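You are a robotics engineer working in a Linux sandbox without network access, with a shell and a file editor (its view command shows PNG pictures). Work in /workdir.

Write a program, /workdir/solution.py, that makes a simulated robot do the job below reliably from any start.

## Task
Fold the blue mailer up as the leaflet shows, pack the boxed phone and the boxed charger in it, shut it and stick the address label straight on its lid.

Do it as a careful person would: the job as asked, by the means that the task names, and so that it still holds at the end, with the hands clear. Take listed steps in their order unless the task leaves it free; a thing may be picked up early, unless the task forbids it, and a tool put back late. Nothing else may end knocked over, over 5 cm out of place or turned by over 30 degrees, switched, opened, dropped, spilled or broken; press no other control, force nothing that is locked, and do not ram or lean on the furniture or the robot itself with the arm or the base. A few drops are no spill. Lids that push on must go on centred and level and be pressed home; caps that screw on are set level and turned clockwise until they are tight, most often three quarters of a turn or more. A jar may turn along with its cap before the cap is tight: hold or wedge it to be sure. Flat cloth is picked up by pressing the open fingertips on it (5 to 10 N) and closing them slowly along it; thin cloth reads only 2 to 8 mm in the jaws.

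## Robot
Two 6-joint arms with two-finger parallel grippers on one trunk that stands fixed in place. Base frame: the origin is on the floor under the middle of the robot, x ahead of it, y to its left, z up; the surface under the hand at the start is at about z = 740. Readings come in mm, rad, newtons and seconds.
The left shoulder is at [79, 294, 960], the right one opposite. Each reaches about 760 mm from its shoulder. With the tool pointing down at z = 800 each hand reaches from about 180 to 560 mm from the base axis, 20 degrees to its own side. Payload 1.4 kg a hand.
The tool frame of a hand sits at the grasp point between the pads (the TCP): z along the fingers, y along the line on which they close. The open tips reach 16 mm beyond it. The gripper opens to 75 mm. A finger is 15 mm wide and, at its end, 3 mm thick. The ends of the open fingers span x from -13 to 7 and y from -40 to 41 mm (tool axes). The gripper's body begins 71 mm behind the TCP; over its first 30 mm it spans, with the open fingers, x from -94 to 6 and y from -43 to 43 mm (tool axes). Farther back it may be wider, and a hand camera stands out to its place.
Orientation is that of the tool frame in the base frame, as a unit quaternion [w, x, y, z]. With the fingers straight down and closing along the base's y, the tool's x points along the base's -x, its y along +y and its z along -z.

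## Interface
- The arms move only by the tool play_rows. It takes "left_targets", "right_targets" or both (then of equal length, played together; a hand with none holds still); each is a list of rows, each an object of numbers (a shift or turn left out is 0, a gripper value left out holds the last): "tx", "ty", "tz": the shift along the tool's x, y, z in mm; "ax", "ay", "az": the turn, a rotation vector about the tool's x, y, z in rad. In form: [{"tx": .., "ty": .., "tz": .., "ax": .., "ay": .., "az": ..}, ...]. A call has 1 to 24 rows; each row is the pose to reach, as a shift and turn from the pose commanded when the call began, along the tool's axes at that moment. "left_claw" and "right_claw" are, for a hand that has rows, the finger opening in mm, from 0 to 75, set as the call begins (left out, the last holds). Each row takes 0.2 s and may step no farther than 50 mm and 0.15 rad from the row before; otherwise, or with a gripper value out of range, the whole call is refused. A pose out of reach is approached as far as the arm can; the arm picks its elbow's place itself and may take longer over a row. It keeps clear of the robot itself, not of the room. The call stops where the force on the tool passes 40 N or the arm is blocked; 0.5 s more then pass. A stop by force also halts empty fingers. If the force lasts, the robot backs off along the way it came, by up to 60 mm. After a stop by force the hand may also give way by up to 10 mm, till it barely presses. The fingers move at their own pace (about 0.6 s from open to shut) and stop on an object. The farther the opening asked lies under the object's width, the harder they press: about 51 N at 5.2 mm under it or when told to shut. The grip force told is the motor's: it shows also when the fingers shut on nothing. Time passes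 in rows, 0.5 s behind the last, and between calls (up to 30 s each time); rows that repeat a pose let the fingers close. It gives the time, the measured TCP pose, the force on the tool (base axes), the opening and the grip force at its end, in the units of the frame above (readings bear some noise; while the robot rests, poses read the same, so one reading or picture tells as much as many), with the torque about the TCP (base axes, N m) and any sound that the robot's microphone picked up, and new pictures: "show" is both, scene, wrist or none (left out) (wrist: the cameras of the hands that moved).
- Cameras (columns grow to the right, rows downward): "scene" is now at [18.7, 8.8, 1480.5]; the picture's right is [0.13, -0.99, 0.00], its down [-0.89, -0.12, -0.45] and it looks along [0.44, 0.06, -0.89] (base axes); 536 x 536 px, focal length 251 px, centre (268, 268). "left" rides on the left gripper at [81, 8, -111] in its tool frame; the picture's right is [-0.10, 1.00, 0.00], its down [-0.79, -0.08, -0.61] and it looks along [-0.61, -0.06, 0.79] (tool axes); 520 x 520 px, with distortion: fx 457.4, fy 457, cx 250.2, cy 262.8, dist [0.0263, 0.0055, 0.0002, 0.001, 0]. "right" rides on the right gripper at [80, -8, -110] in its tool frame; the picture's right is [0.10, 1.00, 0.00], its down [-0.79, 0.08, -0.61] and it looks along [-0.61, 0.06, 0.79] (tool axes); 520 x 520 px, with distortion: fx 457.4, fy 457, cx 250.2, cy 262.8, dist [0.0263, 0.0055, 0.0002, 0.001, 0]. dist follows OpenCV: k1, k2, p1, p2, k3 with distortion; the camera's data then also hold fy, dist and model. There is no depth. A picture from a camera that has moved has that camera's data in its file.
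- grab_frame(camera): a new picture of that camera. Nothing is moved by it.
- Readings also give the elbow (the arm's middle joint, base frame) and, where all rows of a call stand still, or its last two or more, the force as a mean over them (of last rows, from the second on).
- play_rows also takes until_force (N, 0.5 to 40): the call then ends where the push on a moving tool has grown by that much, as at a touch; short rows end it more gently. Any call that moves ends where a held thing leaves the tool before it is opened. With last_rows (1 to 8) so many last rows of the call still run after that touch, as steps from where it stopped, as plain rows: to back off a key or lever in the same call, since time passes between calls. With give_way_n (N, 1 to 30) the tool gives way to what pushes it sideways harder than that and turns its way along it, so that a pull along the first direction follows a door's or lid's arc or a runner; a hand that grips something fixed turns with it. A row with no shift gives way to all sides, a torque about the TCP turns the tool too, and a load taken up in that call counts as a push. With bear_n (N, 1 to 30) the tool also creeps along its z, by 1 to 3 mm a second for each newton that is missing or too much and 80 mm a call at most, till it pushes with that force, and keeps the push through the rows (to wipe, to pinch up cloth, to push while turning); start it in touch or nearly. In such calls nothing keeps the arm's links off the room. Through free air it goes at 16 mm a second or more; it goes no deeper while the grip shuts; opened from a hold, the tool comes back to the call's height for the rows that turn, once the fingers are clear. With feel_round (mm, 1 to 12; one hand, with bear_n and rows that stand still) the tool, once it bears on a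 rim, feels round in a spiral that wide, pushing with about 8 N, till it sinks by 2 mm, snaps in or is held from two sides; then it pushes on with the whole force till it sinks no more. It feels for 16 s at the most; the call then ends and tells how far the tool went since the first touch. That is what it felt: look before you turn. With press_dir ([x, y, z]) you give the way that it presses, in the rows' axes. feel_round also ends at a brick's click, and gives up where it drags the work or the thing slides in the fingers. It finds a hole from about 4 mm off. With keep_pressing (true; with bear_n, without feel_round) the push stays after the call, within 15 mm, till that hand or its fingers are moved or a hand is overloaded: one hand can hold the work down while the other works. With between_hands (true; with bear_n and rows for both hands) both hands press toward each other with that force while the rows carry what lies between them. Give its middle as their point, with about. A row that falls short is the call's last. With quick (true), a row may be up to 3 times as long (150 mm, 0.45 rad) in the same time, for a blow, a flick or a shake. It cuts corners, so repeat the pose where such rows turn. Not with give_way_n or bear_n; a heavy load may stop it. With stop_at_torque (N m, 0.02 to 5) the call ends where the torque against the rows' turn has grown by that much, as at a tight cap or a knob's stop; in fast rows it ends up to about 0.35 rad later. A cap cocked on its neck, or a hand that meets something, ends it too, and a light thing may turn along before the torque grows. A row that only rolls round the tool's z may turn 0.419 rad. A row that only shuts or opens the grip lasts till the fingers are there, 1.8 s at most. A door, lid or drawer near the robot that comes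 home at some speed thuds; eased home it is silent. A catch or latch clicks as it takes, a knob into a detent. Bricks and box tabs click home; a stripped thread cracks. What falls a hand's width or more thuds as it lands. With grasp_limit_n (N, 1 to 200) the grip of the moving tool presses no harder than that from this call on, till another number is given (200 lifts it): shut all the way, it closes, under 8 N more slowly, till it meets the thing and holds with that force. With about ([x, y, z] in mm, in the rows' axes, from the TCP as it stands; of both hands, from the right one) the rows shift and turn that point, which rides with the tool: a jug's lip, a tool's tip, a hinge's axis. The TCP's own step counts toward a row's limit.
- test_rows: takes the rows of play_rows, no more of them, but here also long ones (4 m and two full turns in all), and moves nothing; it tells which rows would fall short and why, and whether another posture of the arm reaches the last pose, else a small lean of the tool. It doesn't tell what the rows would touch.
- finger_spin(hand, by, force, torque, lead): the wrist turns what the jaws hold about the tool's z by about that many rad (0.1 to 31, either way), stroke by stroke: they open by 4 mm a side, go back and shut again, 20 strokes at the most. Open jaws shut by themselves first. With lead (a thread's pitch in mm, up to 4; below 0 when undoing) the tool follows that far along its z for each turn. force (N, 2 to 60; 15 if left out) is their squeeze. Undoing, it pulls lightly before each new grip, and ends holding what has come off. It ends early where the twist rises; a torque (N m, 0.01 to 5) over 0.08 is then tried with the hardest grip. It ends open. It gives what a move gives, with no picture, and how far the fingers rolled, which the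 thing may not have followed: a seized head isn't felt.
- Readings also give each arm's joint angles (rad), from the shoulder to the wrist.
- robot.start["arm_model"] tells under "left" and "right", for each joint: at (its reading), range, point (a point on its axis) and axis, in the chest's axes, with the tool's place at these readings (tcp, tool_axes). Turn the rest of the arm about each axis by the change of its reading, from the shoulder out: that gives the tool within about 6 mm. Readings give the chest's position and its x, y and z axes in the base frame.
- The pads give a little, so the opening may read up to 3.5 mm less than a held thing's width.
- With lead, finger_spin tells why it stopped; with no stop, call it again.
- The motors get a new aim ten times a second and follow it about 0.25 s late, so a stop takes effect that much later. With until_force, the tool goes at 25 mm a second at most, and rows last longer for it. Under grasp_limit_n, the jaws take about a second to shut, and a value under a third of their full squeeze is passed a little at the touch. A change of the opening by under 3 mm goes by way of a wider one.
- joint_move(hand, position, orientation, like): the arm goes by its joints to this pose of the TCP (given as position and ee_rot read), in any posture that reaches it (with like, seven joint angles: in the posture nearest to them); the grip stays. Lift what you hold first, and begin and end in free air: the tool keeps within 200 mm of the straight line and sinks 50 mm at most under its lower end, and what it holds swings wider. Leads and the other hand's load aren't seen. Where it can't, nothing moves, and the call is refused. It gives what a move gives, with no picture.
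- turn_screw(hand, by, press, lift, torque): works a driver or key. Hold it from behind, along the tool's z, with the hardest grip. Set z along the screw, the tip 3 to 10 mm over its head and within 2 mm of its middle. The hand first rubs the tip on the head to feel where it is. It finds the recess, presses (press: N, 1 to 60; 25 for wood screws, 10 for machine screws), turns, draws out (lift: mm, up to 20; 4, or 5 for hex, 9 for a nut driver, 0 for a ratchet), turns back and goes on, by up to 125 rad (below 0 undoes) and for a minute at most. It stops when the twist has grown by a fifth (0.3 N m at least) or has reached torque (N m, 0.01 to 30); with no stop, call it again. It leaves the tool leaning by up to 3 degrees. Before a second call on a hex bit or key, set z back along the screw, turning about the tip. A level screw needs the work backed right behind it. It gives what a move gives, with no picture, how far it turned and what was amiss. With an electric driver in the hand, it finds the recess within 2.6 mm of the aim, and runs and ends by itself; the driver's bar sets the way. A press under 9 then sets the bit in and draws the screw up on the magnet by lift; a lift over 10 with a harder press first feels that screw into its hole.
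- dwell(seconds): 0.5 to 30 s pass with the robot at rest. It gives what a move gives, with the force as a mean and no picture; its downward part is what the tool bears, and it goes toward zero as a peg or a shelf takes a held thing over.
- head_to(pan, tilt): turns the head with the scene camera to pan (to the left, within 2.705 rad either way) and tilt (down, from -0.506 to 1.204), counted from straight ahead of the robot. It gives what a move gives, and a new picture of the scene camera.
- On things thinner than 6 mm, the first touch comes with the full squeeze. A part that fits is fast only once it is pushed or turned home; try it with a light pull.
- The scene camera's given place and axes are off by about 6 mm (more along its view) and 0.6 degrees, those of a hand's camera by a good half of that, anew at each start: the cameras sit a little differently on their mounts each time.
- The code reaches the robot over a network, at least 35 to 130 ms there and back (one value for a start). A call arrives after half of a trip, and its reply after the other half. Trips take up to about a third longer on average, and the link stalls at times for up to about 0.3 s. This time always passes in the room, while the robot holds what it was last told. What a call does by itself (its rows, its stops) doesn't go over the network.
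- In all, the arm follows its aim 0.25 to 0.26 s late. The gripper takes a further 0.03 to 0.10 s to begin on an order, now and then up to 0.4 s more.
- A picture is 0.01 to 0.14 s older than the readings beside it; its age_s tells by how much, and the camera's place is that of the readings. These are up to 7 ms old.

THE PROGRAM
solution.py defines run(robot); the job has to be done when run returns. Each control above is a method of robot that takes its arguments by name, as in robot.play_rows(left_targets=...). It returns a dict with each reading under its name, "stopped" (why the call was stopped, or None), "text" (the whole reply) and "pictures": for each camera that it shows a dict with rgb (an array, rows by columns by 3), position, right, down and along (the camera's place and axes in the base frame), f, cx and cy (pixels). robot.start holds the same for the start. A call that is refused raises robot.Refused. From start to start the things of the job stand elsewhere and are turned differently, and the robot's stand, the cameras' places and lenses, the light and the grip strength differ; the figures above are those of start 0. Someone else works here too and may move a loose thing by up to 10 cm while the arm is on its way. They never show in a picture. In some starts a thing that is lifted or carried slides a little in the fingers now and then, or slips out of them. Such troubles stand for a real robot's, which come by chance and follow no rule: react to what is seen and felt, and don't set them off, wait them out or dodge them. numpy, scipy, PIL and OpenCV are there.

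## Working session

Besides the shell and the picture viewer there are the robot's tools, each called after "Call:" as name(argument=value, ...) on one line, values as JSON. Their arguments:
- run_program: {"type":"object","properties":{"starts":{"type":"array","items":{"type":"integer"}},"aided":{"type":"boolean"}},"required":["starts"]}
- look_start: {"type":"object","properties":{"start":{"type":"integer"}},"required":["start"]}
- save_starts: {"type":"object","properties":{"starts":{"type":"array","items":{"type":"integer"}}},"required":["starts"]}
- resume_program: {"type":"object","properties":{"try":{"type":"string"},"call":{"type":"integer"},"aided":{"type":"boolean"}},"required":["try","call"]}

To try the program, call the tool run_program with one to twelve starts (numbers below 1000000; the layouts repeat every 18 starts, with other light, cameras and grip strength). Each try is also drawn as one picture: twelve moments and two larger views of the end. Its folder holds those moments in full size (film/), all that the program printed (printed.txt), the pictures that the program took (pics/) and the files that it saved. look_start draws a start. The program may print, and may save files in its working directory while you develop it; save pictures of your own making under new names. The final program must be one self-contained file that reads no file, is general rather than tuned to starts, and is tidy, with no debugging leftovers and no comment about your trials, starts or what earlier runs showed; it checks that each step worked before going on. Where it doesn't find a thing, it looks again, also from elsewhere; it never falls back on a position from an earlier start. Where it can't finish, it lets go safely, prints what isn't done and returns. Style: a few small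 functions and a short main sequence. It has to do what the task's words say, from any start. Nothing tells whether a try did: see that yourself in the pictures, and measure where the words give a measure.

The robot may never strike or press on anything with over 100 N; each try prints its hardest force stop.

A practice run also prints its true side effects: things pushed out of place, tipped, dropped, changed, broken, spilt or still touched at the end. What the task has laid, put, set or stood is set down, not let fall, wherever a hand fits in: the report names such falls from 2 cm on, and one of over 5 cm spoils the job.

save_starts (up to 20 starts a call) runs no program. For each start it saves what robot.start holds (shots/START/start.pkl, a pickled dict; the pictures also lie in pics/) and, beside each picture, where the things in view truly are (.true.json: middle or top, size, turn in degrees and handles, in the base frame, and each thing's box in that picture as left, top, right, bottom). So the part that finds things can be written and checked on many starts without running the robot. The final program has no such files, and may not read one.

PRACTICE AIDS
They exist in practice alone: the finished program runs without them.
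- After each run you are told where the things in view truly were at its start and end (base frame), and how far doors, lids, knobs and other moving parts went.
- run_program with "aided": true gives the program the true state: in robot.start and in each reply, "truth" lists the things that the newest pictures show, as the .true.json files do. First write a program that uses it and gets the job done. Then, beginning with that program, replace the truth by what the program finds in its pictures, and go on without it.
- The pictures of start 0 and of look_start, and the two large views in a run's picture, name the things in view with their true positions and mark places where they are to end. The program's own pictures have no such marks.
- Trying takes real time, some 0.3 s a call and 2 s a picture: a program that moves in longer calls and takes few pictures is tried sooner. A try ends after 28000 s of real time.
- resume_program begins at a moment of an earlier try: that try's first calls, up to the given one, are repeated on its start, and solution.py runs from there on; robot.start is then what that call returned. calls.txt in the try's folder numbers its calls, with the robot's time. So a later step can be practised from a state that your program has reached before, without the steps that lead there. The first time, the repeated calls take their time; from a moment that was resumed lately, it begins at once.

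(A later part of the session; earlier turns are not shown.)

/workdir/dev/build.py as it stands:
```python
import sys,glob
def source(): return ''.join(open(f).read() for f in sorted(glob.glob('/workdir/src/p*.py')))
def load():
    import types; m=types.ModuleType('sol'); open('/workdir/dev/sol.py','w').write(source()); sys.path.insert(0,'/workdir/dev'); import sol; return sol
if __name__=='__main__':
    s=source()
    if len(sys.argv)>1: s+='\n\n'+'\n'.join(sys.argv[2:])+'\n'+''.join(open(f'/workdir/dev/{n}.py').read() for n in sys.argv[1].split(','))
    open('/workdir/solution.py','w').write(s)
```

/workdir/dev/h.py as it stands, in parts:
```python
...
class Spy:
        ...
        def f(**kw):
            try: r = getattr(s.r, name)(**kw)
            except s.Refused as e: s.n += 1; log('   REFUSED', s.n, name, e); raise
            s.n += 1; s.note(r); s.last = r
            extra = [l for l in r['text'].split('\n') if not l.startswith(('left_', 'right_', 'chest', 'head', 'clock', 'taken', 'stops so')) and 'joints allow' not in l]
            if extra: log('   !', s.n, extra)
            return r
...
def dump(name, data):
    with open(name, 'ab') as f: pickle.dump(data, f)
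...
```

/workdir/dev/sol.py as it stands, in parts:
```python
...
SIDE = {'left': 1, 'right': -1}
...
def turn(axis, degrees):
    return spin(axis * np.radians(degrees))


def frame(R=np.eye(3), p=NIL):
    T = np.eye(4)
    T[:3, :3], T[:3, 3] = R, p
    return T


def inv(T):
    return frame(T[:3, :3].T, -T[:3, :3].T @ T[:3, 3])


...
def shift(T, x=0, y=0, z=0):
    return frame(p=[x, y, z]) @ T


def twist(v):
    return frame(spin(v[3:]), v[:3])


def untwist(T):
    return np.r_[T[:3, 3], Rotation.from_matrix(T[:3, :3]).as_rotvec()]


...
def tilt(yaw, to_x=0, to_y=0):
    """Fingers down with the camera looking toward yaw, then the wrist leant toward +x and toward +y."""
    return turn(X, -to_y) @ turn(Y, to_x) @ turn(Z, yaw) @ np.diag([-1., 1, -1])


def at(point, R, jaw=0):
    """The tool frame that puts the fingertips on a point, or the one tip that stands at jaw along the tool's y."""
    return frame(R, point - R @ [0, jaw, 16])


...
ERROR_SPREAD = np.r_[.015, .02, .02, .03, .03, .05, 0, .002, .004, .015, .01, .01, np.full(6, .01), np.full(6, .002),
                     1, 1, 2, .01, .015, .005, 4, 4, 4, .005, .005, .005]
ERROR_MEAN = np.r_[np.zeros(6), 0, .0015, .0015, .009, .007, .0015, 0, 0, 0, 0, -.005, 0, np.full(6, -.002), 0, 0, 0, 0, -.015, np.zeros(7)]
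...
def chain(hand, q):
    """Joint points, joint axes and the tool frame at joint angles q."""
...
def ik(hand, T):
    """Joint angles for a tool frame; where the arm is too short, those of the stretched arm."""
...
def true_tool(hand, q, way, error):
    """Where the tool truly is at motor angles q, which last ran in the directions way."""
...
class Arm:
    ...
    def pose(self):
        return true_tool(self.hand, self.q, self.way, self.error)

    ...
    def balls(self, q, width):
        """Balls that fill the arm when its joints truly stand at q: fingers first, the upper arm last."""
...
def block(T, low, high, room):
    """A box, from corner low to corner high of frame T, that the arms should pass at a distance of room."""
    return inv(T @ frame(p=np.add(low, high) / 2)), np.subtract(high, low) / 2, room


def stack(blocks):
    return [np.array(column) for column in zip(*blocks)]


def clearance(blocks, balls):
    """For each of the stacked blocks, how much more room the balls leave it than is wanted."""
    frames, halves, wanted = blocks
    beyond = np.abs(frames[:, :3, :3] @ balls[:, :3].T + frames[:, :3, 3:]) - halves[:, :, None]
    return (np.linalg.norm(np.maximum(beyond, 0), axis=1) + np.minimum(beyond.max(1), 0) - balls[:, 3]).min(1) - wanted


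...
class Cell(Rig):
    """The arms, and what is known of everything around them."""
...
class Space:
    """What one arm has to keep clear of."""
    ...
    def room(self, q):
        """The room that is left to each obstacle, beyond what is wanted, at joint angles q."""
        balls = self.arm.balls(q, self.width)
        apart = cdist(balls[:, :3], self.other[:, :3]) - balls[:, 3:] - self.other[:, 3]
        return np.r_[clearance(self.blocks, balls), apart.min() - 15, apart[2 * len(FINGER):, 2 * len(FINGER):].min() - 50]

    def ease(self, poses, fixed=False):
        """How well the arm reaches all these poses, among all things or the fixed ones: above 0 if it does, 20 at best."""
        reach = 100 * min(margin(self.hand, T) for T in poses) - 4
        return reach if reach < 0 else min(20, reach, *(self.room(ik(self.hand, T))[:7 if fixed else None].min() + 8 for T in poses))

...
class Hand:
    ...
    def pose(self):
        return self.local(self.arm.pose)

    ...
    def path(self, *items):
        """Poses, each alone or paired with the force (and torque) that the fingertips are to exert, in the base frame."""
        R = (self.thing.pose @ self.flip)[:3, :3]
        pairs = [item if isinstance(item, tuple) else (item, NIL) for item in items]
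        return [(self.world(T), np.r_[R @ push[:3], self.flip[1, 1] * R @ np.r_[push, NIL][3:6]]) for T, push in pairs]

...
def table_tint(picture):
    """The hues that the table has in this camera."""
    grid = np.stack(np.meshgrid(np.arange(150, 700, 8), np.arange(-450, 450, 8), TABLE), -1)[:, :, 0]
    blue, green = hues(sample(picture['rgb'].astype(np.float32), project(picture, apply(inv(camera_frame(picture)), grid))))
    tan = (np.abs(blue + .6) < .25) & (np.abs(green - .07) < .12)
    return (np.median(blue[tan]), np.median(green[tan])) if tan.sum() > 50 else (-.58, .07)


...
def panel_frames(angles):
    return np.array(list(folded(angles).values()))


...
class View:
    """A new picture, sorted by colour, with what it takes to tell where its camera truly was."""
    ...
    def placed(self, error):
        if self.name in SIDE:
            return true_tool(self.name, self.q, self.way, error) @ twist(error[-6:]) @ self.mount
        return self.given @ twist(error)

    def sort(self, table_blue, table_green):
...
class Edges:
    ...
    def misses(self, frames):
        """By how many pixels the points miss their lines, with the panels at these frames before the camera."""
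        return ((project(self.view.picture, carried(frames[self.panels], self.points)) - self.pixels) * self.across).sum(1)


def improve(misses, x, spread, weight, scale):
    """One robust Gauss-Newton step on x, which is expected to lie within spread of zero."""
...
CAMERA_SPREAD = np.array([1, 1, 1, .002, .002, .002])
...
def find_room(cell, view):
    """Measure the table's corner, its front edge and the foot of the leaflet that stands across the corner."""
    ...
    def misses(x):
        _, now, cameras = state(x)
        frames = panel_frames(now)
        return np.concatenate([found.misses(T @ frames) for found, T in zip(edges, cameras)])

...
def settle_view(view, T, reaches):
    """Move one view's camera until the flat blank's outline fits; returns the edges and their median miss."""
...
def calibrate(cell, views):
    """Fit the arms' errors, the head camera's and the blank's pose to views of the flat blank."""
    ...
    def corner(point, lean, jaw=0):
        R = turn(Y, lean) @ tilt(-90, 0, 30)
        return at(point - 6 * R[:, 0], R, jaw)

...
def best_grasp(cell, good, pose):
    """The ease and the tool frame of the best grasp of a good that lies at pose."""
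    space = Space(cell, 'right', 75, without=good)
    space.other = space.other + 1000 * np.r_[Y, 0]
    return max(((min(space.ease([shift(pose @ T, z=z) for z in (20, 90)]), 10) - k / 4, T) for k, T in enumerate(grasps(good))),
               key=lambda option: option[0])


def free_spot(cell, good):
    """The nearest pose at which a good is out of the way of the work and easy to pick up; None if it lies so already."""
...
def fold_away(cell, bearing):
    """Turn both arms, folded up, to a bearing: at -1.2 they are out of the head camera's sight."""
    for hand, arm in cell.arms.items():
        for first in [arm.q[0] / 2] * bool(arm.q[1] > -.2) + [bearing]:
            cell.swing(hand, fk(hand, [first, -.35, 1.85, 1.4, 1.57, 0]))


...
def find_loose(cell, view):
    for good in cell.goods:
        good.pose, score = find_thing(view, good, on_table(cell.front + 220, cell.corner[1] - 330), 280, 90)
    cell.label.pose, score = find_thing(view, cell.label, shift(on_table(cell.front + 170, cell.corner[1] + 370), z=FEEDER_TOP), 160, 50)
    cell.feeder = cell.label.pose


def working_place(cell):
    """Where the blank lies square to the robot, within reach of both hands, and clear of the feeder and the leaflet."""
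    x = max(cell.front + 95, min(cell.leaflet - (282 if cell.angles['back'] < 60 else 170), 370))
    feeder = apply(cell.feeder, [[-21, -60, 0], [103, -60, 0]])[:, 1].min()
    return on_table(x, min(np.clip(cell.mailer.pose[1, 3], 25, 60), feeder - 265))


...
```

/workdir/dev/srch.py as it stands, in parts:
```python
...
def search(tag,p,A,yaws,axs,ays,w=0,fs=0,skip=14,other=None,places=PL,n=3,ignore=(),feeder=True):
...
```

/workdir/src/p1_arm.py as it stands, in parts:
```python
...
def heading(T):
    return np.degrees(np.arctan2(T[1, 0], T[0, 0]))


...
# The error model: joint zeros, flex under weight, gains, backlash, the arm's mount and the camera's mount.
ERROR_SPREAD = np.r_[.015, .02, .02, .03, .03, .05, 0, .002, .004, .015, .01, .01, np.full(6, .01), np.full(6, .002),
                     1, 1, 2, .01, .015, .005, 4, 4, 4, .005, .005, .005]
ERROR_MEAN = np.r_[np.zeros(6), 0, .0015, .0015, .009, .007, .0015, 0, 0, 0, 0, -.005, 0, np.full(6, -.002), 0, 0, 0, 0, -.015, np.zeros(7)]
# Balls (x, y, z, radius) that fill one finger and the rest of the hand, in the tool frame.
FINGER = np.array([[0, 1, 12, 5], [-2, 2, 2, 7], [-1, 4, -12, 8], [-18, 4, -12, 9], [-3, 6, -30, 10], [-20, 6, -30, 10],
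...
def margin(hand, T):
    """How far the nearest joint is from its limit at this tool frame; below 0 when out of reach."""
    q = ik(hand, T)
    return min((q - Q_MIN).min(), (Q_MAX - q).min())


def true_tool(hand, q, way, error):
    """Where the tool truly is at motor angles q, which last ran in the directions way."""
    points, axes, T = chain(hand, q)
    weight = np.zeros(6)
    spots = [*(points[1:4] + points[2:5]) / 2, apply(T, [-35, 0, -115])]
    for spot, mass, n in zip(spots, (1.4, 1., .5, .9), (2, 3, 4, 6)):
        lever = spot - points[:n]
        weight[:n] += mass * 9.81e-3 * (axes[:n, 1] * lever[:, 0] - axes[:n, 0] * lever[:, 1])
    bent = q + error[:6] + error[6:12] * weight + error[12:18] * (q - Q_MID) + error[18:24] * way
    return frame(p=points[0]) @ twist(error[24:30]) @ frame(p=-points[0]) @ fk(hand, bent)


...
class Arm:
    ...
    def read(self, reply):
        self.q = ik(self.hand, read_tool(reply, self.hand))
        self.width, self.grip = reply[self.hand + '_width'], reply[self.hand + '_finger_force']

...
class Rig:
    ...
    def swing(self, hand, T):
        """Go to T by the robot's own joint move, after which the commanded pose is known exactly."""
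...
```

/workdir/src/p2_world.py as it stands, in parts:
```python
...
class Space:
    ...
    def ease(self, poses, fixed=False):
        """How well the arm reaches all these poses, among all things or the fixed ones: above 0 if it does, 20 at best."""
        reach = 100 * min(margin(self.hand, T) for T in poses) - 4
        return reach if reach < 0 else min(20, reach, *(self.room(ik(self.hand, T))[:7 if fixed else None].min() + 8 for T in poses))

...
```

View /workdir/v/a.png

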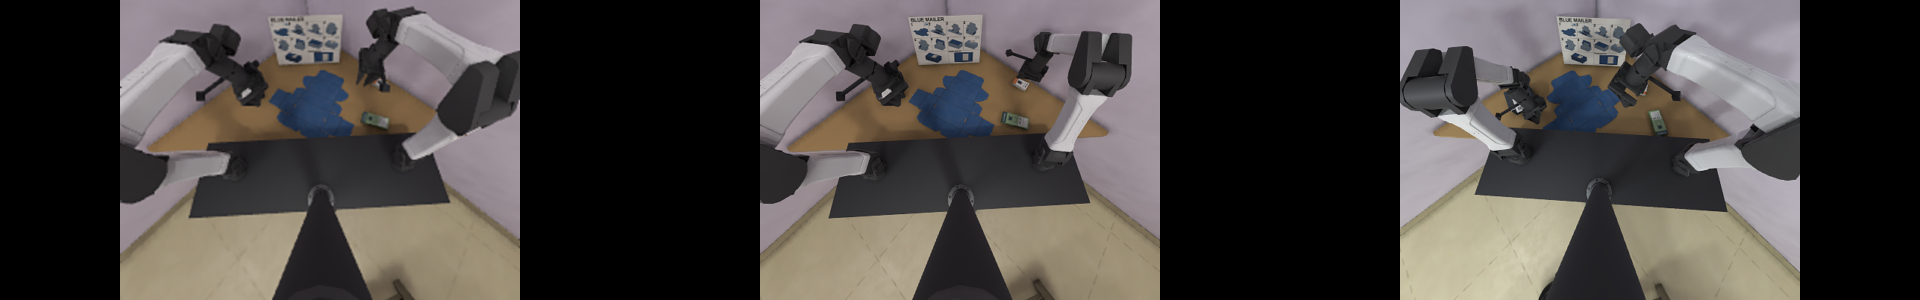

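```bash
cd /workdir/dev && cat > off.py <<'E'
"""offline helpers: revive dumped views / states"""
import build,pickle,glob,sys,time,os; S=build.load(); from sol import *
np.set_printoptions(precision=1,suppress=True,linewidth=200)
def records(path):
    with open(path,'rb') as f:
        while f.peek(1): yield pickle.load(f)
def revive(d,start):
    v=View.__new__(View); v.__dict__.update(d); v.sort(*table_tint(start['pictures'][v.name])); return v
class Rob:
    def __init__(s,start): s.start=start
def calibrated(run):
    d=next(records(f'/workdir/runs/{run}/cal.pkl')); c=Cell(Rob(d['start'])); views=[revive(v,d['start']) for v in d['views']]
    c.mailer.pose=d['pose']; return c,views,d
def state(run,k=99):
    al=list(records(f'/workdir/runs/{run}/states.pkl')); st=[s for s in al if s['k']==k][-1]
    start=next((s['start'] for s in al if s['start']),None) or next(records(f'/workdir/runs/{run}/cal.pkl'))['start']
    cell=Cell(Rob(start)); d=pickle.loads(st['cell']); d.pop('robot')
    for h,a in d.pop('arms').items(): cell.arms[h].__dict__.update(a)
    for t,x in zip([cell.mailer,cell.label,*cell.goods],[d.pop('mailer'),d.pop('label'),*d.pop('goods')]): t.__dict__.update(x)
    cell.__dict__.update(d); return cell,st
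E
cat > t.py <<'E'
from off import *
c,views,d=calibrated('078_start9'); find_room(c,views[0]); print('room0',c.corner,c.leaflet,c.front)
calibrate(c,views); sc=views[0]; sc.camera=sc.placed(c.scene_error); find_loose(c,sc); print(c.scene_error*[1,1,1,57,57,57],[g.pose[:2,3] for g in c.goods],c.mailer.pose[:2,3])
for h in SIDE: print(h,c.arms[h].error[:6]*57.3,c.arms[h].error[24:30]*[1,1,1,57,57,57],c.arms[h].error[30:]*[1,1,1,57,57,57])
c.place=working_place(c); g=c.goods[1]; print(best_grasp(c,g,g.pose)[0]); spot=free_spot(c,g); print(spot[:2,3])
sp=Space(c,'right',0,without=g); o=[]
for lean,yaw in product((0,-15,15,-30),range(0,360,45)):
    T=at([0,0,20+abs(lean)/10],turn(Z,yaw)@tilt(0,lean)); o.append((min(sp.ease([shift(p@T,z=z) for p in (g.pose,spot) for z in (25,60)]),12)-abs(lean)/10,lean,yaw,T))
e,lean,yaw,T=max(o,key=lambda x:x[0]); print(e,lean,yaw); W=shift(g.pose@T,z=25); q=ik('right',W); print(sp.room(q)[:7],chain('right',q)[0].round().tolist())
b=c.arms['right'].balls(q,28); dist=((c.corner[0]-b[:,0])+(b[:,1]-c.corner[1]))/2**.5-b[:,3]; print(np.argsort(dist)[:5],np.sort(dist)[:5],len(b))
find_room(c,sc); print('room1',c.corner,c.leaflet,c.front)
E
python3 t.py
```

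```text
room0 (np.float64(938.3778862511435), np.float64(33.031790371435704)) 635.8778862511435 200.87788625114354
[ 0.2 -2.4 -6.2  0.5 -0.  -0.1] [array([ 277.2, -284. ]), array([ 488.8, -359.6])] [334.4  36. ]
left [-0.2 -0.  -0.2 -3.4  0.3  1.3] [ 0.1 -0.3  0.1 -0.4 -1.1  0. ] [ 0.9 -0.8 -1.1 -0.1 -0.2 -0. ]
right [ 0.7  0.1 -0.4 -4.8  0.7 -3.2] [-0.2  0.3 -0.6  0.3 -0.9  0.1] [-1.8  1.7  3.8 -0.1  0.1 -0. ]
-2.8634398327338113
[ 458.8 -329.6]
-2.554749542620046 0 180
[ 32.   52.2 179.8 465.4 -64.1 135.9 536.1] [[60.0, -300.0, 960.0], [79.0, -305.0, 960.0], [246.0, -344.0, 1161.0], [462.0, -395.0, 1041.0], [462.0, -395.0, 967.0], [462.0, -395.0, 967.0]]
[38 29 26 23 20] [-44.1 -28.5 -20.  -15.6 -11.1] 50
room1 (np.float64(959.3621790902081), np.float64(31.012655688593895)) 654.3621790902081 209.3621790902081
```

```bash
cd /workdir/dev && cat > tcal.py <<'E'
from off import *
from multiprocessing import Pool
np.set_printoptions(precision=1,suppress=True,linewidth=250)
def one(run):
    c,views,d=calibrated(run); calibrate(c,views); free=c.mailer.pose; out={}
    fits=[settle_view(v,inv(v.placed(c.scene_error if v.name=='scene' else c.arms[v.name].error))@free,(2,2) if v.name=='scene' else (6,3,3)) for v in views]
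    frames=panel_frames({}); data=[]
    for (e,miss),v in zip(fits,views):
        if v.name=='scene': continue
        T=inv(v.placed(c.arms[v.name].error))@free; x=np.zeros(6); f=lambda x:e.misses(twist(x)@T@frames)
        for _ in range(4): x=improve(f,x,100*CAMERA_SPREAD,1,.7)
        m=f(x); J=np.array([(f(x+n)-m)/1e-2 for n in np.diag(1e-2*CAMERA_SPREAD)]); w=1/(1+(m/.7)**2)
        data.append(dict(hand=v.name,q=v.q,way=v.way,mount=v.mount,cam=d['TM']@inv(twist(x)@T),info=(J*w)@J.T/len(m),n=len(m),miss=miss))
    return run,data,d['TM'],free
if __name__=='__main__':
    have=pickle.load(open('pnp.pkl','rb')) if os.path.exists('pnp.pkl') else []
    runs=[f.split('/')[-2] for f in sorted(glob.glob('/workdir/runs/0[789]*/cal.pkl'))]
    seen={r.split('_')[1] for r,*_ in have}; runs=list({r.split('_')[1]:r for r in runs if r.split('_')[1] not in seen}.values())
    with Pool(2) as p: have+=p.map(one,runs)
    pickle.dump(have,open('pnp.pkl','wb')); print([(r,np.median([x['miss'] for x in D]).round(2),int(np.median([x['n'] for x in D]))) for r,D,*_ in have])
E
timeout 550 python3 tcal.py
cat > tcal2.py <<'E'
from off import *
from scipy.optimize import least_squares
np.set_printoptions(precision=1,suppress=True,linewidth=250)
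have=pickle.load(open('pnp.pkl','rb')); P=[]
U=np.r_[[1e3]*24,1,1,1,1e3,1e3,1e3,1,1,1,1e3,1e3,1e3]
for run,D,TM,free in have:
    for h in SIDE:
        d=[x for x in D if x['hand']==h and x['miss']<.6]
        def res(x):
            e=ERROR_MEAN+x*ERROR_SPREAD*2
            return np.concatenate([np.linalg.cholesky(v['info']).T@(untwist(inv(true_tool(h,v['q'],v['way'],e)@twist(e[-6:])@v['mount'])@v['cam'])/CAMERA_SPREAD)*3 for v in d]+[x])
        r=least_squares(res,np.zeros(36)); e=ERROR_MEAN+r.x*ERROR_SPREAD*2; P.append(e*U)
        print(run[4:],h[0],f'px {np.sqrt((r.fun[:-36]**2).sum()/9/len(d)):.2f}',(e*U)[:6].round(0),(e*U)[24:].round(0))
P=np.array(P); print('mean',P.mean(0)); print('std ',P.std(0)); print('prior',ERROR_SPREAD*U)
E
python3 tcal2.py
```

```text
[('077_start0', np.float64(0.35), 139), ('077_start4', np.float64(0.32), 159), ('077_start6', np.float64(0.33), 148), ('078_start1', np.float64(0.37), 171), ('078_start12', np.float64(0.29), 151), ('078_start15', np.float64(0.33), 136), ('078_start16', np.float64(0.29), 142), ('078_start5', np.float64(0.31), 158), ('078_start9', np.float64(0.31), 128)]
start0 l px 0.31 [ 9. 12. -8. 28.  4.  9.] [  5.   3.  -3.  -4. -24.  -1.   2.  -1.  -1.   5.   2.  -0.]
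start0 r px 0.37 [ -4.   1.  17. -23.  -0. -75.] [ -3.   2.  -0.   6. -30.  -0.   6.   0.  -3.  -1.  -1.  -1.]
start4 l px 0.45 [-15.  -1. -22.  67. -29.  59.] [  8.   3.  -2.  -1. -24.   2.   3.   4.  -2.   1.  -2.  -1.]
start4 r px 0.38 [-17.   1. -32.  22. -61.  14.] [  4.  -3.  -3.  -4. -15.  -2.  -2.   3.   5.   2.  -4.  -0.]
start6 l px 0.38 [ 10.  17. -18.  33.  42.  28.] [  5.   0.  -1.  -6. -31.  -1.   5.   2.   2.  -5.   4.  -0.]
start6 r px 0.32 [ -1.  -7.   5.  -5. -14. -47.] [  0.  -0.  -1.   2. -26.  -0.   3.  -1.  -1.   3.  -4.  -0.]
start1 l px 0.26 [ -6.   9. -23.  37. -14. -46.] [  3.  -0.   0.  -1. -24.   1.   3.  -1.   5.   2.   1.   1.]
start1 r px 0.29 [ 12.   3.  10. -26.  17.  49.] [ -3.  -2.  -1.   2. -18.   1.   6.   5.  -4.   0.  -2.   0.]
start12 l px 0.50 [  7.   2.  21. -77.   1.  11.] [-11.   1.   2.   0.   5.  -1.  -6.   2.   3.  -7.  -7.  -0.]
start12 r px 0.32 [-4.  9. -4. 24. -3. 14.] [  3.  -1.   0.   5. -21.  -0.   6.  -0.  -1.  -2.   2.   0.]
start15 l px 0.44 [ -1. -37.   4. -33. -27.  66.] [-5.  3. -0.  7.  5.  0. -3.  3. -7.  7. -3. -1.]
start15 r px 0.36 [ 5.  6. -4. 38. 43. 29.] [  6.   2.  -2.   4. -21.   1.   3.  -0.  -1.  -1.  -3.   0.]
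start16 l px 0.24 [ -5. -10.  -5.   8. -17. -33.] [  0.   1.  -1.   3. -14.   1.  -1.   1.   5.  -5.  -2.   0.]
start16 r px 0.71 [ -1.  73. -60. 128.   4.  45.] [ 14.  -5.  -1.  -3. -27.  -0.  -0.   5.   0.  -1.  -2.   0.]
start5 l px 0.32 [  5.   7.   6. -36.  15.  92.] [ -6.   3.  -0.  -1. -22.  -1.   2.  -0.  -4.  -5.   1.  -1.]
start5 r px 0.33 [ -6.   6. -20.  27.   2.  19.] [  5.  -2.   1.  -0. -15.  -1.   2.   0.   2.  -3.   2.   0.]
start9 l px 0.38 [  9. -11.  25. -74.   7.  21.] [ -9.   2.   3.  -5. -10.  -1.   1.  -1.  -3.  -3.  -4.  -0.]
start9 r px 0.57 [  4. -12.  14. -84.  14. -55.] [-17.   6.  -2.  10. -13.   0.  -2.   3.   1.   3.   3.  -1.]
mean [ -0.    3.7  -5.2   2.9  -0.9  11.2   0.    1.4   0.7  10.4   8.7   4.3   1.5   0.6   3.8   1.   -5.9   0.3  -2.9  -0.5  -0.4  -0.3  -0.5  -1.1  -0.1   0.6  -0.7   0.8 -18.1  -0.1   1.5   1.2  -0.3  -0.4  -1.1  -0.2]
std  [ 8.1 20.6 20.6 52.3 24.  44.4  0.   1.3  2.   7.5  6.9  4.7  3.7  9.8  4.5  6.5  5.5  1.   0.9  1.2  1.4  1.5  1.   1.3  7.3  2.7  1.5  4.3  9.9  0.9  3.1  1.9  3.3  3.6  2.9  0.4]
prior [15. 20. 20. 30. 30. 50.  0.  2.  4. 15. 10. 10. 10. 10. 10. 10. 10. 10.  2.  2.  2.  2.  2.  2.  1.  1.  2. 10. 15.  5.  4.  4.  4.  5.  5.  5.]
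```

```bash
cd /workdir/dev && cat > tcal2.py <<'E'
from off import *
from scipy.optimize import least_squares
np.set_printoptions(precision=1,suppress=True,linewidth=250)
have=pickle.load(open('pnp.pkl','rb')); P=[]; Q=[]
U=np.r_[[1e3]*24,1,1,1,1e3,1e3,1e3,1,1,1,1e3,1e3,1e3]
SP=ERROR_SPREAD.copy(); SP[24:27]=15; SP[:6]=.04; SP[27:30]=.002; SP[12:18]=.004; ME=ERROR_MEAN.copy()
for run,D,TM,free in have:
    for h in SIDE:
        d=[x for x in D if x['hand']==h and x['miss']<.6]
        def res(x):
            e=ME+x*SP*2
            return np.concatenate([np.linalg.cholesky(v['info']).T@(untwist(inv(true_tool(h,v['q'],v['way'],e)@twist(e[-6:])@v['mount'])@v['cam'])/CAMERA_SPREAD)*3 for v in d]+[x])
        r=least_squares(res,np.zeros(36)); e=ME+r.x*SP*2; P.append(e*U); s=SIDE[h]
        E=[true_tool(h,ik(h,T),np.zeros(6),e)[:3,3]-T[:3,3] for T in (frame(tilt(0),[350,s*y,z]) for y,z in ((150,800),(200,950)))]
        Q.append(np.r_[e[24:27]*[1,s,1]])
        print(run[4:],h[0],f'px {np.sqrt((r.fun[:-36]**2).sum()/9/len(d)):.2f}',(e*U)[:6].round(0),(e*U)[24:33].round(0),*E)
P=np.array(P); print('mean',P.mean(0)); print('std ',P.std(0))
A=np.c_[P[:,:6],np.ones(len(P))]; c,*_=np.linalg.lstsq(A,np.array(Q),rcond=None); print((c.T*[1e3,1e3,1e3,1e3,1e3,1e3,1]).round(0),(np.array(Q)-A@c).std(0))
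E
python3 tcal2.py
```

```text
start0 l px 0.28 [12.  1.  6. 22.  5. 11.] [  8.   3.  -4.  -2. -18.  -0.   2.  -0.  -3.] [ 3.   2.4 -1.2] [ 2.2  1.3 -0.4]
start0 r px 0.40 [ -6.  -8.  19. -23.   1. -77.] [ -4.   4.  -0.  -2. -20.  -0.   6.   0.  -5.] [-1.5 -2.5  0.7] [-2.3 -1.2  1.2]
start4 l px 0.28 [-13. -15.  -1.  70. -28.  60.] [ 14.   3.  -7.   0. -15.   0.   3.   4.  -3.] [0.7 6.6 0.5] [-1.9  4.1  0.8]
start4 r px 0.32 [-16.  -8. -15.  19. -63.  17.] [  7.  -5.  -3.  -1. -16.  -0.  -1.   3.   5.] [ 1.3 -2.5  1.9] [-0.2 -0.9  1.7]
start6 l px 0.38 [12. -2. -7. 28. 42. 28.] [  8.  -1.  -2.   1. -19.  -0.   5.   2.  -1.] [3.  5.  0.3] [1.5 3.3 0.3]
start6 r px 0.36 [ -1. -11.  13.  -8. -13. -47.] [  2.   1.  -1.  -2. -19.  -0.   4.  -1.  -1.] [ 0.  -2.1  0.4] [ 0.2 -0.4  0.2]
start1 l px 0.25 [ -6.   1.  -9.  34. -13. -46.] [  7.  -1.  -2.   1. -16.   0.   3.  -1.   2.] [1.8 3.8 0.9] [0.5 2.2 1.9]
start1 r px 0.26 [ 12.   9.  -3. -27.  18.  47.] [ -5.  -3.   0.   2. -15.   0.   5.   5.  -3.] [ 0.5  1.6 -0.7] [ 0.6  1.3 -0.3]
start12 l px 0.26 [  2.  13.   5. -69.   0.   9.] [-19.   2.  -1.  -6. -12.  -0.  -6.   2.   6.] [-1.7 -7.4 -1.1] [-1.5 -4.8 -0.4]
start12 r px 0.30 [-1. -5.  7. 20. -2. 17.] [  6.  -2.   0.   1. -16.   0.   6.  -1.  -1.] [-0.8 -5.2  2.2] [-1.4 -3.3  2.3]
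start15 l px 0.41 [ -5.  -9. -16. -34. -28.  64.] [-11.   4.   1.  -0. -11.   0.  -4.   3.  -5.] [-0.5 -5.4  3.1] [-1.6 -4.4  3.5]
start15 r px 0.23 [  6. -13.  15.  39.  44.  30.] [ 10.   5.  -4.   0. -15.   0.   3.  -1.  -2.] [ 3.  -3.8 -0.2] [ 0.7 -2.3  0.1]
start16 l px 0.25 [ -5.  -4.  -7.   7. -18. -32.] [ -0.   2.  -0.   1. -15.   0.  -1.   1.   6.] [-0.7  3.4  1.5] [-1.6  2.4  2.1]
start16 r px 0.48 [  7.  31. -22. 127.   2.  49.] [ 23.  -6.  -6.  -5. -20.  -0.  -1.   5.  -2.] [  1.8 -13.6  -0.4] [-0.4 -8.8  2.5]
start5 l px 0.23 [  4.  11.  -2. -37.  15.  91.] [ -9.   4.   2.   0. -19.  -0.   2.  -0.  -2.] [ 0.2 -1.5  1. ] [-0.7 -1.3  1.4]
start5 r px 0.26 [-2.  3. -3. 21.  1. 23.] [  8.  -2.   1.  -1. -15.  -0.   1.   0.   1.] [ 1.7 -5.6  1.2] [ 1.1 -3.8  1.1]
start9 l px 0.26 [  8.  -3.   8. -66.   5.  22.] [-13.   3.   3.  -4. -15.  -0.   1.  -1.  -1.] [ 0.5 -5.   2.1] [ 0.8 -3.4  2.4]
start9 r px 0.30 [ -1.   0.   0. -87.  12. -56.] [-22.   6.  -1.   4. -15.   0.  -2.   2.   4.] [ 0.3 10.5 -0.2] [-0.1  7.6  0.2]
mean [  0.4  -0.6  -0.6   2.1  -1.1  11.7   0.    1.2   0.6  10.    9.1   3.4   0.6   0.7   1.6  -0.   -4.9   0.3  -2.7  -0.7  -0.3  -0.2  -0.6  -1.5   0.5   0.8  -1.3  -0.7 -16.3  -0.    1.5   1.2  -0.4  -0.2  -1.5  -0.3]
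std  [ 8.  10.8 10.8 51.  24.2 44.5  0.   0.6  1.7  3.9  6.1  2.5  2.5  2.8  2.5  2.7  1.6  0.8  0.7  1.1  1.   0.8  0.7  1.2 11.6  3.4  2.6  2.3  2.5  0.   3.3  1.9  3.3  3.5  2.4  0.7]
[[ 257. -148.   77.  235.  -55.   -4.   -0.]
 [ 284.   71.   35.    4. -162.   41.    0.]
 [  32.    1.  -20.  -42.   -4.    2.   -1.]] [1.7 0.8 1.6]
```

```bash
cd /workdir && python3 - <<'E'
s=open('src/p1_arm.py').read()
a=s.index("ERROR_SPREAD = "); b=s.index("# Balls (x, y")
s=s[:a]+'''ERROR_SPREAD = np.r_[.01, .013, .013, .055, .03, .05, 0, .001, .002, .005, .007, .004, np.full(6, .004), np.full(6, .001),
                     2.5, 1.5, 2, .003, .003, .002, 4, 4, 4, .004, .004, .003]
ERROR_MEAN = np.r_[np.zeros(6), 0, .0012, .0007, .01, .009, .0035, 0, 0, 0, 0, -.005, 0, -.0027, np.full(5, -.0007), 0, 0, -1, 0, -.016, np.zeros(7)]
# The readings are made to hold at a home pose, so wrong joint zeros show as this shift of the left arm's mount.
HOME_SHIFT = np.array([[0, 0, 0, 235, 0, 0], [284, 0, 0, 0, -162, 41], [0, 0, 0, -42, 0, 0]])
'''+s[b:]
s=s.replace("    return frame(p=points[0]) @ twist(error[24:30])","    return frame(p=points[0] + HOME_SHIFT @ error[:6] * [1, SIDE[hand], 1]) @ twist(error[24:30])")
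open('src/p1_arm.py','w').write(s)
s=open('src/p2_world.py').read()
s=s.replace("        return reach if reach < 0 else min(20,","        return reach - 100 if reach < 0 else min(20,")
open('src/p2_world.py','w').write(s)
E
cat > dev/x_probe.py <<'E'
def prepare(cell): fold_away(cell, -1.2)
def experiment(cell):
    import re
    rng = np.random.default_rng(1); arm = cell.arms['left']; out = []
    cell.swing('left', at([380, 250, 850], tilt(0)))
    while len(out) < 110:
        yaw, tx, ty, y, z = rng.uniform([-110, -40, -30, -60, 740], [110, 25, 50, 350, 830])
        P = [at([x, y, z], tilt(yaw, tx, ty)) for x in np.linspace(400, 170, 24)]
        P = [T for T in P if margin('left', T) > .05]
        if len(P) < 18: continue
        rows = [dict(zip(('tx', 'ty', 'tz', 'ax', 'ay', 'az'), untwist(inv(arm.aim) @ T).tolist())) for T in P]
        out.append((P, cell.robot.r.test_rows(left_targets=rows)['text']))
    dump('probe.pkl', out)
E
python3 dev/build.py h,x_probe; cd dev; cat > t.py <<'E'
from off import *
from multiprocessing import Pool
def one(run):
    c,views,d=calibrated(run); r=calibrate(c,views); P,M=c.mailer.pose,d['TM']; sc=views[0]; sc.camera=sc.placed(c.scene_error); find_room(c,sc)
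    return f'{run} {r[0]:.2f} {r[1]} {(P-M)[:2,3]} {heading(P)-heading(M):.1f} corner {np.array(c.corner)-M[:2,3]} {c.leaflet-M[0,3]:.0f} {c.front-M[0,3]:.0f}'
with Pool(2) as p: print('\n'.join(p.map(one,[r for r,*_ in pickle.load(open('pnp.pkl','rb'))])))
E
python3 t.py
```

```text
077_start0 0.49 21 [-1.3  0.7] 0.5 corner [603.7  30.7] 289 -181
077_start4 0.51 21 [ 1.1 -0.3] -0.2 corner [603.6  87.2] 296 -174
077_start6 0.54 21 [-2.4 -0.5] 0.0 corner [572.6  44.5] 263 -177
078_start1 0.49 21 [3.1 0.1] -0.3 corner [585.6 -37.4] 278 -192
078_start12 0.45 21 [2.1 0. ] -0.1 corner [587.1 -50. ] 282 -193
078_start15 0.47 21 [1.7 0.9] -0.3 corner [611.7 -19.1] 302 -103
078_start16 0.48 21 [ 0.5 -0.3] -0.2 corner [600.5 -20.3] 290 -185
078_start5 0.43 21 [-2.4  1. ] 0.1 corner [587.6  71. ] 283 -192
078_start9 0.45 21 [ 1.3 -1.2] 0.3 corner [623.8  -8.7] 316 -119
```

Call:
run_program(starts=[0])

```text
start 0: the program ran to its end; ended at 18 s after 115 calls; force stops 0; side effects: none; picture: runs/079_start0/film.png
truly, at the start (base frame, mm): blue mailer middle [376.0, 36.0, 741.0], turned -86.0 degrees; boxed phone middle [547.0, -158.0, 749.0], turned 46.0 degrees; blue mailer inside top [380.0, 37.0, 743.0], turned -86.0 degrees; boxed charger middle [366.0, -279.0, 750.0], turned 77.0 degrees; address label middle [414.0, 384.0, 815.0], turned -90.0 degrees; blue mailer left wall top middle [363.0, 196.0, 741.0], turned to -0.0 degrees (shut 90.0, open 0.0); blue mailer left outer wall middle [366.0, 161.0, 741.0], turned to -0.0 degrees (shut 90.0, open 0.0); blue mailer left inner wall middle [360.0, 229.0, 741.0], turned to -0.0 degrees (shut 90.0, open 0.0); blue mailer left front ear middle [286.0, 142.0, 741.0], turned to -0.0 degrees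 (shut 90.0, open 0.0); blue mailer left back ear middle [448.0, 155.0, 741.0], turned to 0.0 degrees (shut 90.0, open 0.0); blue mailer front wall middle [293.0, 30.0, 741.0], turned to 0.0 degrees (shut 90.0, open 0.0); blue mailer right front ear middle [303.0, -82.0, 741.0], turned to -0.0 degrees (shut 90.0, open 0.0); blue mailer back wall middle [459.0, 43.0, 741.0], turned to -0.0 degrees (shut 90.0, open 0.0); blue mailer left lid wing middle [531.0, 154.0, 741.0], turned to 0.0 degrees (shut 90.0, open 0.0); label feeder middle [457.0, 384.0, 777.0], turned -90.0 degrees; blue mailer right inner wall middle [391.0, -157.0, 741.0], turned to -0.0 degrees (shut 90.0, open 0.0)
truly, at the end (base frame, mm): blue mailer middle [376.0, 36.0, 741.0], turned -86.0 degrees; boxed phone middle [547.0, -158.0, 749.0], turned 46.0 degrees; blue mailer inside top [380.0, 37.0, 743.0], turned -86.0 degrees; boxed charger middle [366.0, -279.0, 750.0], turned 77.0 degrees; address label middle [414.0, 384.0, 815.0], turned -90.0 degrees; blue mailer left inner wall middle [360.0, 229.0, 741.0], turned to -0.0 degrees (shut 90.0, open 0.0); blue mailer left wall top middle [363.0, 196.0, 741.0], turned to -0.0 degrees (shut 90.0, open 0.0); blue mailer left outer wall middle [366.0, 161.0, 741.0], turned to -0.0 degrees (shut 90.0, open 0.0); blue mailer left back ear middle [448.0, 155.0, 741.0], turned to 0.0 degrees (shut 90.0, open 0.0); label feeder middle [457.0, 384.0, 777.0], turned -90.0 degrees; blue mailer left front ear middle [286.0, 142.0, 741.0], turned to -0.0 degrees (shut 90.0, open 0.0); blue mailer left lid wing middle [531.0, 154.0, 741.0], turned to 0.0 degrees (shut 90.0, open 0.0); blue mailer back wall middle [459.0, 43.0, 741.0], turned to -0.0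 degrees (shut 90.0, open 0.0); blue mailer front wall middle [293.0, 30.0, 741.0], turned to 0.0 degrees (shut 90.0, open 0.0); blue mailer lid middle [540.0, 49.0, 741.0], turned to -0.0 degrees (shut 90.0, open 0.0); blue mailer tuck flap middle [617.0, 55.0, 741.0], turned to -0.0 degrees (shut 90.0, open 0.0)
truly, parts that move: blue mailer left wall top turns from 90 (shut) to 0 (open) degrees: -0 at the start, -0 to -0 on the way, -0 at the end; blue mailer left outer wall turns from 90 (shut) to 0 (open) degrees: -0 at the start, -0 to -0 on the way, -0 at the end; blue mailer left inner wall turns from 90 (shut) to 0 (open) degrees: -0 at the start, -0 to -0 on the way, -0 at the end; blue mailer left front ear turns from 90 (shut) to 0 (open) degrees: -0 at the start, -0 to -0 on the way, -0 at the end; blue mailer left back ear turns from 90 (shut) to 0 (open) degrees: 0 at the start, 0 to 0 on the way, 0 at the end; blue mailer front wall turns from 90 (shut) to 0 (open) degrees: 0 at the start, 0 to 0 on the way, 0 at the end; blue mailer right front ear turns from 90 (shut) to 0 (open) degrees: -0 at the start, -0 to -0 on the way, -0 at the end; blue mailer back wall turns from 90 (shut) to 0 (open) degrees: -0 at the start, -0 to -0 on the way, -0 at the end
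prepare 5
```

```bash
cd /workdir/dev
cat > t.py <<'E'
from off import *
import re
D=next(records('/workdir/runs/079_start0/probe.pkl')); print(next(t for P,t in D if 'body' in t)[:600])
a=Cell(Rob(pickle.load(open('/workdir/shots/0/start.pkl','rb')))).arms['left']
B=[block(np.eye(4),[-77,-405,873],[150,405,893],0),block(np.eye(4),[-50,-50,873],[50,50,1500],0)]
def cl(T):
    b=a.balls(ik('left',T),75); o=[]
    for bl in B:
        d=np.array([clearance(stack([bl]),b[k:k+1])[0] for k in range(len(b))]); o.append([d[:20].min(),d[20:31].min(),d[31:33].min(),d[33],d[38:].min()])
    return np.array(o).round().astype(int)
R=[]
for P,t in D:
    m=re.search(r'row (\d+): the arm would meet',t)
    R.append((bool(m),cl(P[int(m[1])-1] if m else P[-1]),int(m[1]) if m else 0))
print('hit: plate [fingers palm motor camera arm] pole [...]')
for h,c,n in sorted([r for r in R if r[0]],key=lambda r:-r[1][0,1:].min())[::2]: print(n,c[0],c[1])
print('free min',np.min([c for h,c,n in R if not h],0),sum(not r[0] for r in R))
E
python3 t.py
```

```text
left hand would fall short: row 24 (row 24: the arm would meet the robot's body; short by 3.0 mm and 0.0 rad; no clear posture reaches the last pose from here; it does with the tool turned by [-0.122, 0.227, 0.017] rad about the base axes)
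hit: plate [fingers palm motor camera arm] pole [...]
22 [31 50 96 50 76] [220 226 264 291 204]
22 [30 45 89 55 75] [231 274 316 223 222]
22 [18 42 84 52 75] [123 149 194 132 163]
9 [137 103  54  41  59] [261 241 197 229 177]
21 [40 40 71 54 67] [130 135 171 203 131]
23 [35 36 73 55 74] [246 258 305 393 223]
20 [32 35 75 38 75] [268 326 374 342 236]
23 [16 31 77 56 78] [122 140 178  66 154]
23 [36 29 67 30 77] [124 135 176  67 161]
21 [25 28 61 52 74] [223 269 313 222 229]
22 [13 27 69 43 78] [233 245 283 175 213]
20 [-3 21 68 43 76] [241 240 271 376 204]
20 [26 20 56 88 67] [116 117 156 204 102]
17 [51 25 18 21 34] [157 140 118 205 108]
18 [33 17 40 37 77] [131 130 156 242 145]
9 [105  87  75  16  80] [258 236 199 152 179]
18 [16 15 44 37 79] [132 138 177 241 176]
17 [35 15 31 29 75] [215 200 211 338 197]
17 [28 14 37 71 53] [120 113 130 159  61]
19 [ 4 14 57 32 77] [104 109 129 143  85]
22 [16 13 54 80 71] [105 112 154 186 105]
23 [19 13 50 21 73] [109 113 146  55 101]
20 [13 13 52 49 80] [234 236 254 179 208]
17 [30 11 32 26 72] [156 150 161 275 155]
18 [ 7 10 51 25 77] [329 325 344 229 171]
9 [122  92  56  10  66] [213 189 150 103  81]
24 [47 30 63  9 77] [144 154 192  94 179]
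12 [118 104 104   9  75] [215 203 204 107 154]
22 [31 20 55  9 72] [115 120 154  80 105]
10 [113  87  65   7  71] [204 184 156 107  98]
17 [46 55 89  6 79] [249 285 332 347 224]
21 [17 23 60  5 80] [197 204 240 314 205]
23 [ 9  3 45 11 79] [115 105 111  -2  97]
23 [28 31 71  2 72] [113 129 171 146 133]
20 [79 58 72  1 67] [340 366 404 300 251]
24 [22 10 39 -1 80] [263 276 302 291 211]
24 [ 7 -3 32  3 80] [107  98 113   0 104]
15 [36 11 -4 27 21] [278 286 323 210 225]
16 [34 16 -6 71 22] [126 114  86 117  69]
17 [16  9 44 -7 78] [116 110  95  48  86]
19 [11 13 52 -8 77] [203 203 227 295 204]
13 [102  88  97 -10  73] [198 187 185  88 116]
15 [ 63  52  72 -10  80] [328 317 316 215 216]
21 [ 47  21  42 -14  80] [258 247 249 305 209]
24 [ 56  33  56 -17  74] [135 128 157  38 128]
19 [ 33  24  51 -22  80] [262 252 261 147 210]
15 [ 55  21 -23  32  -5] [214 175 132 277 124]
14 [ 52  11 -24  61   8] [128 106  96 217  90]
20 [ 17  17  52 -26  80] [131 141 170 197 157]
20 [ 31  23  54 -27  80] [258 244 253 139 209]
22 [ 30  30  67 -28  78] [250 240 255 139 206]
16 [ 35  25  56 -32  69] [221 223 234 264 210]
18 [ 26   3  25 -34  66] [161 142 129  33 127]
free min [[ 15  29  70 -11  71]
 [133 135 170  58 129]] 5
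```

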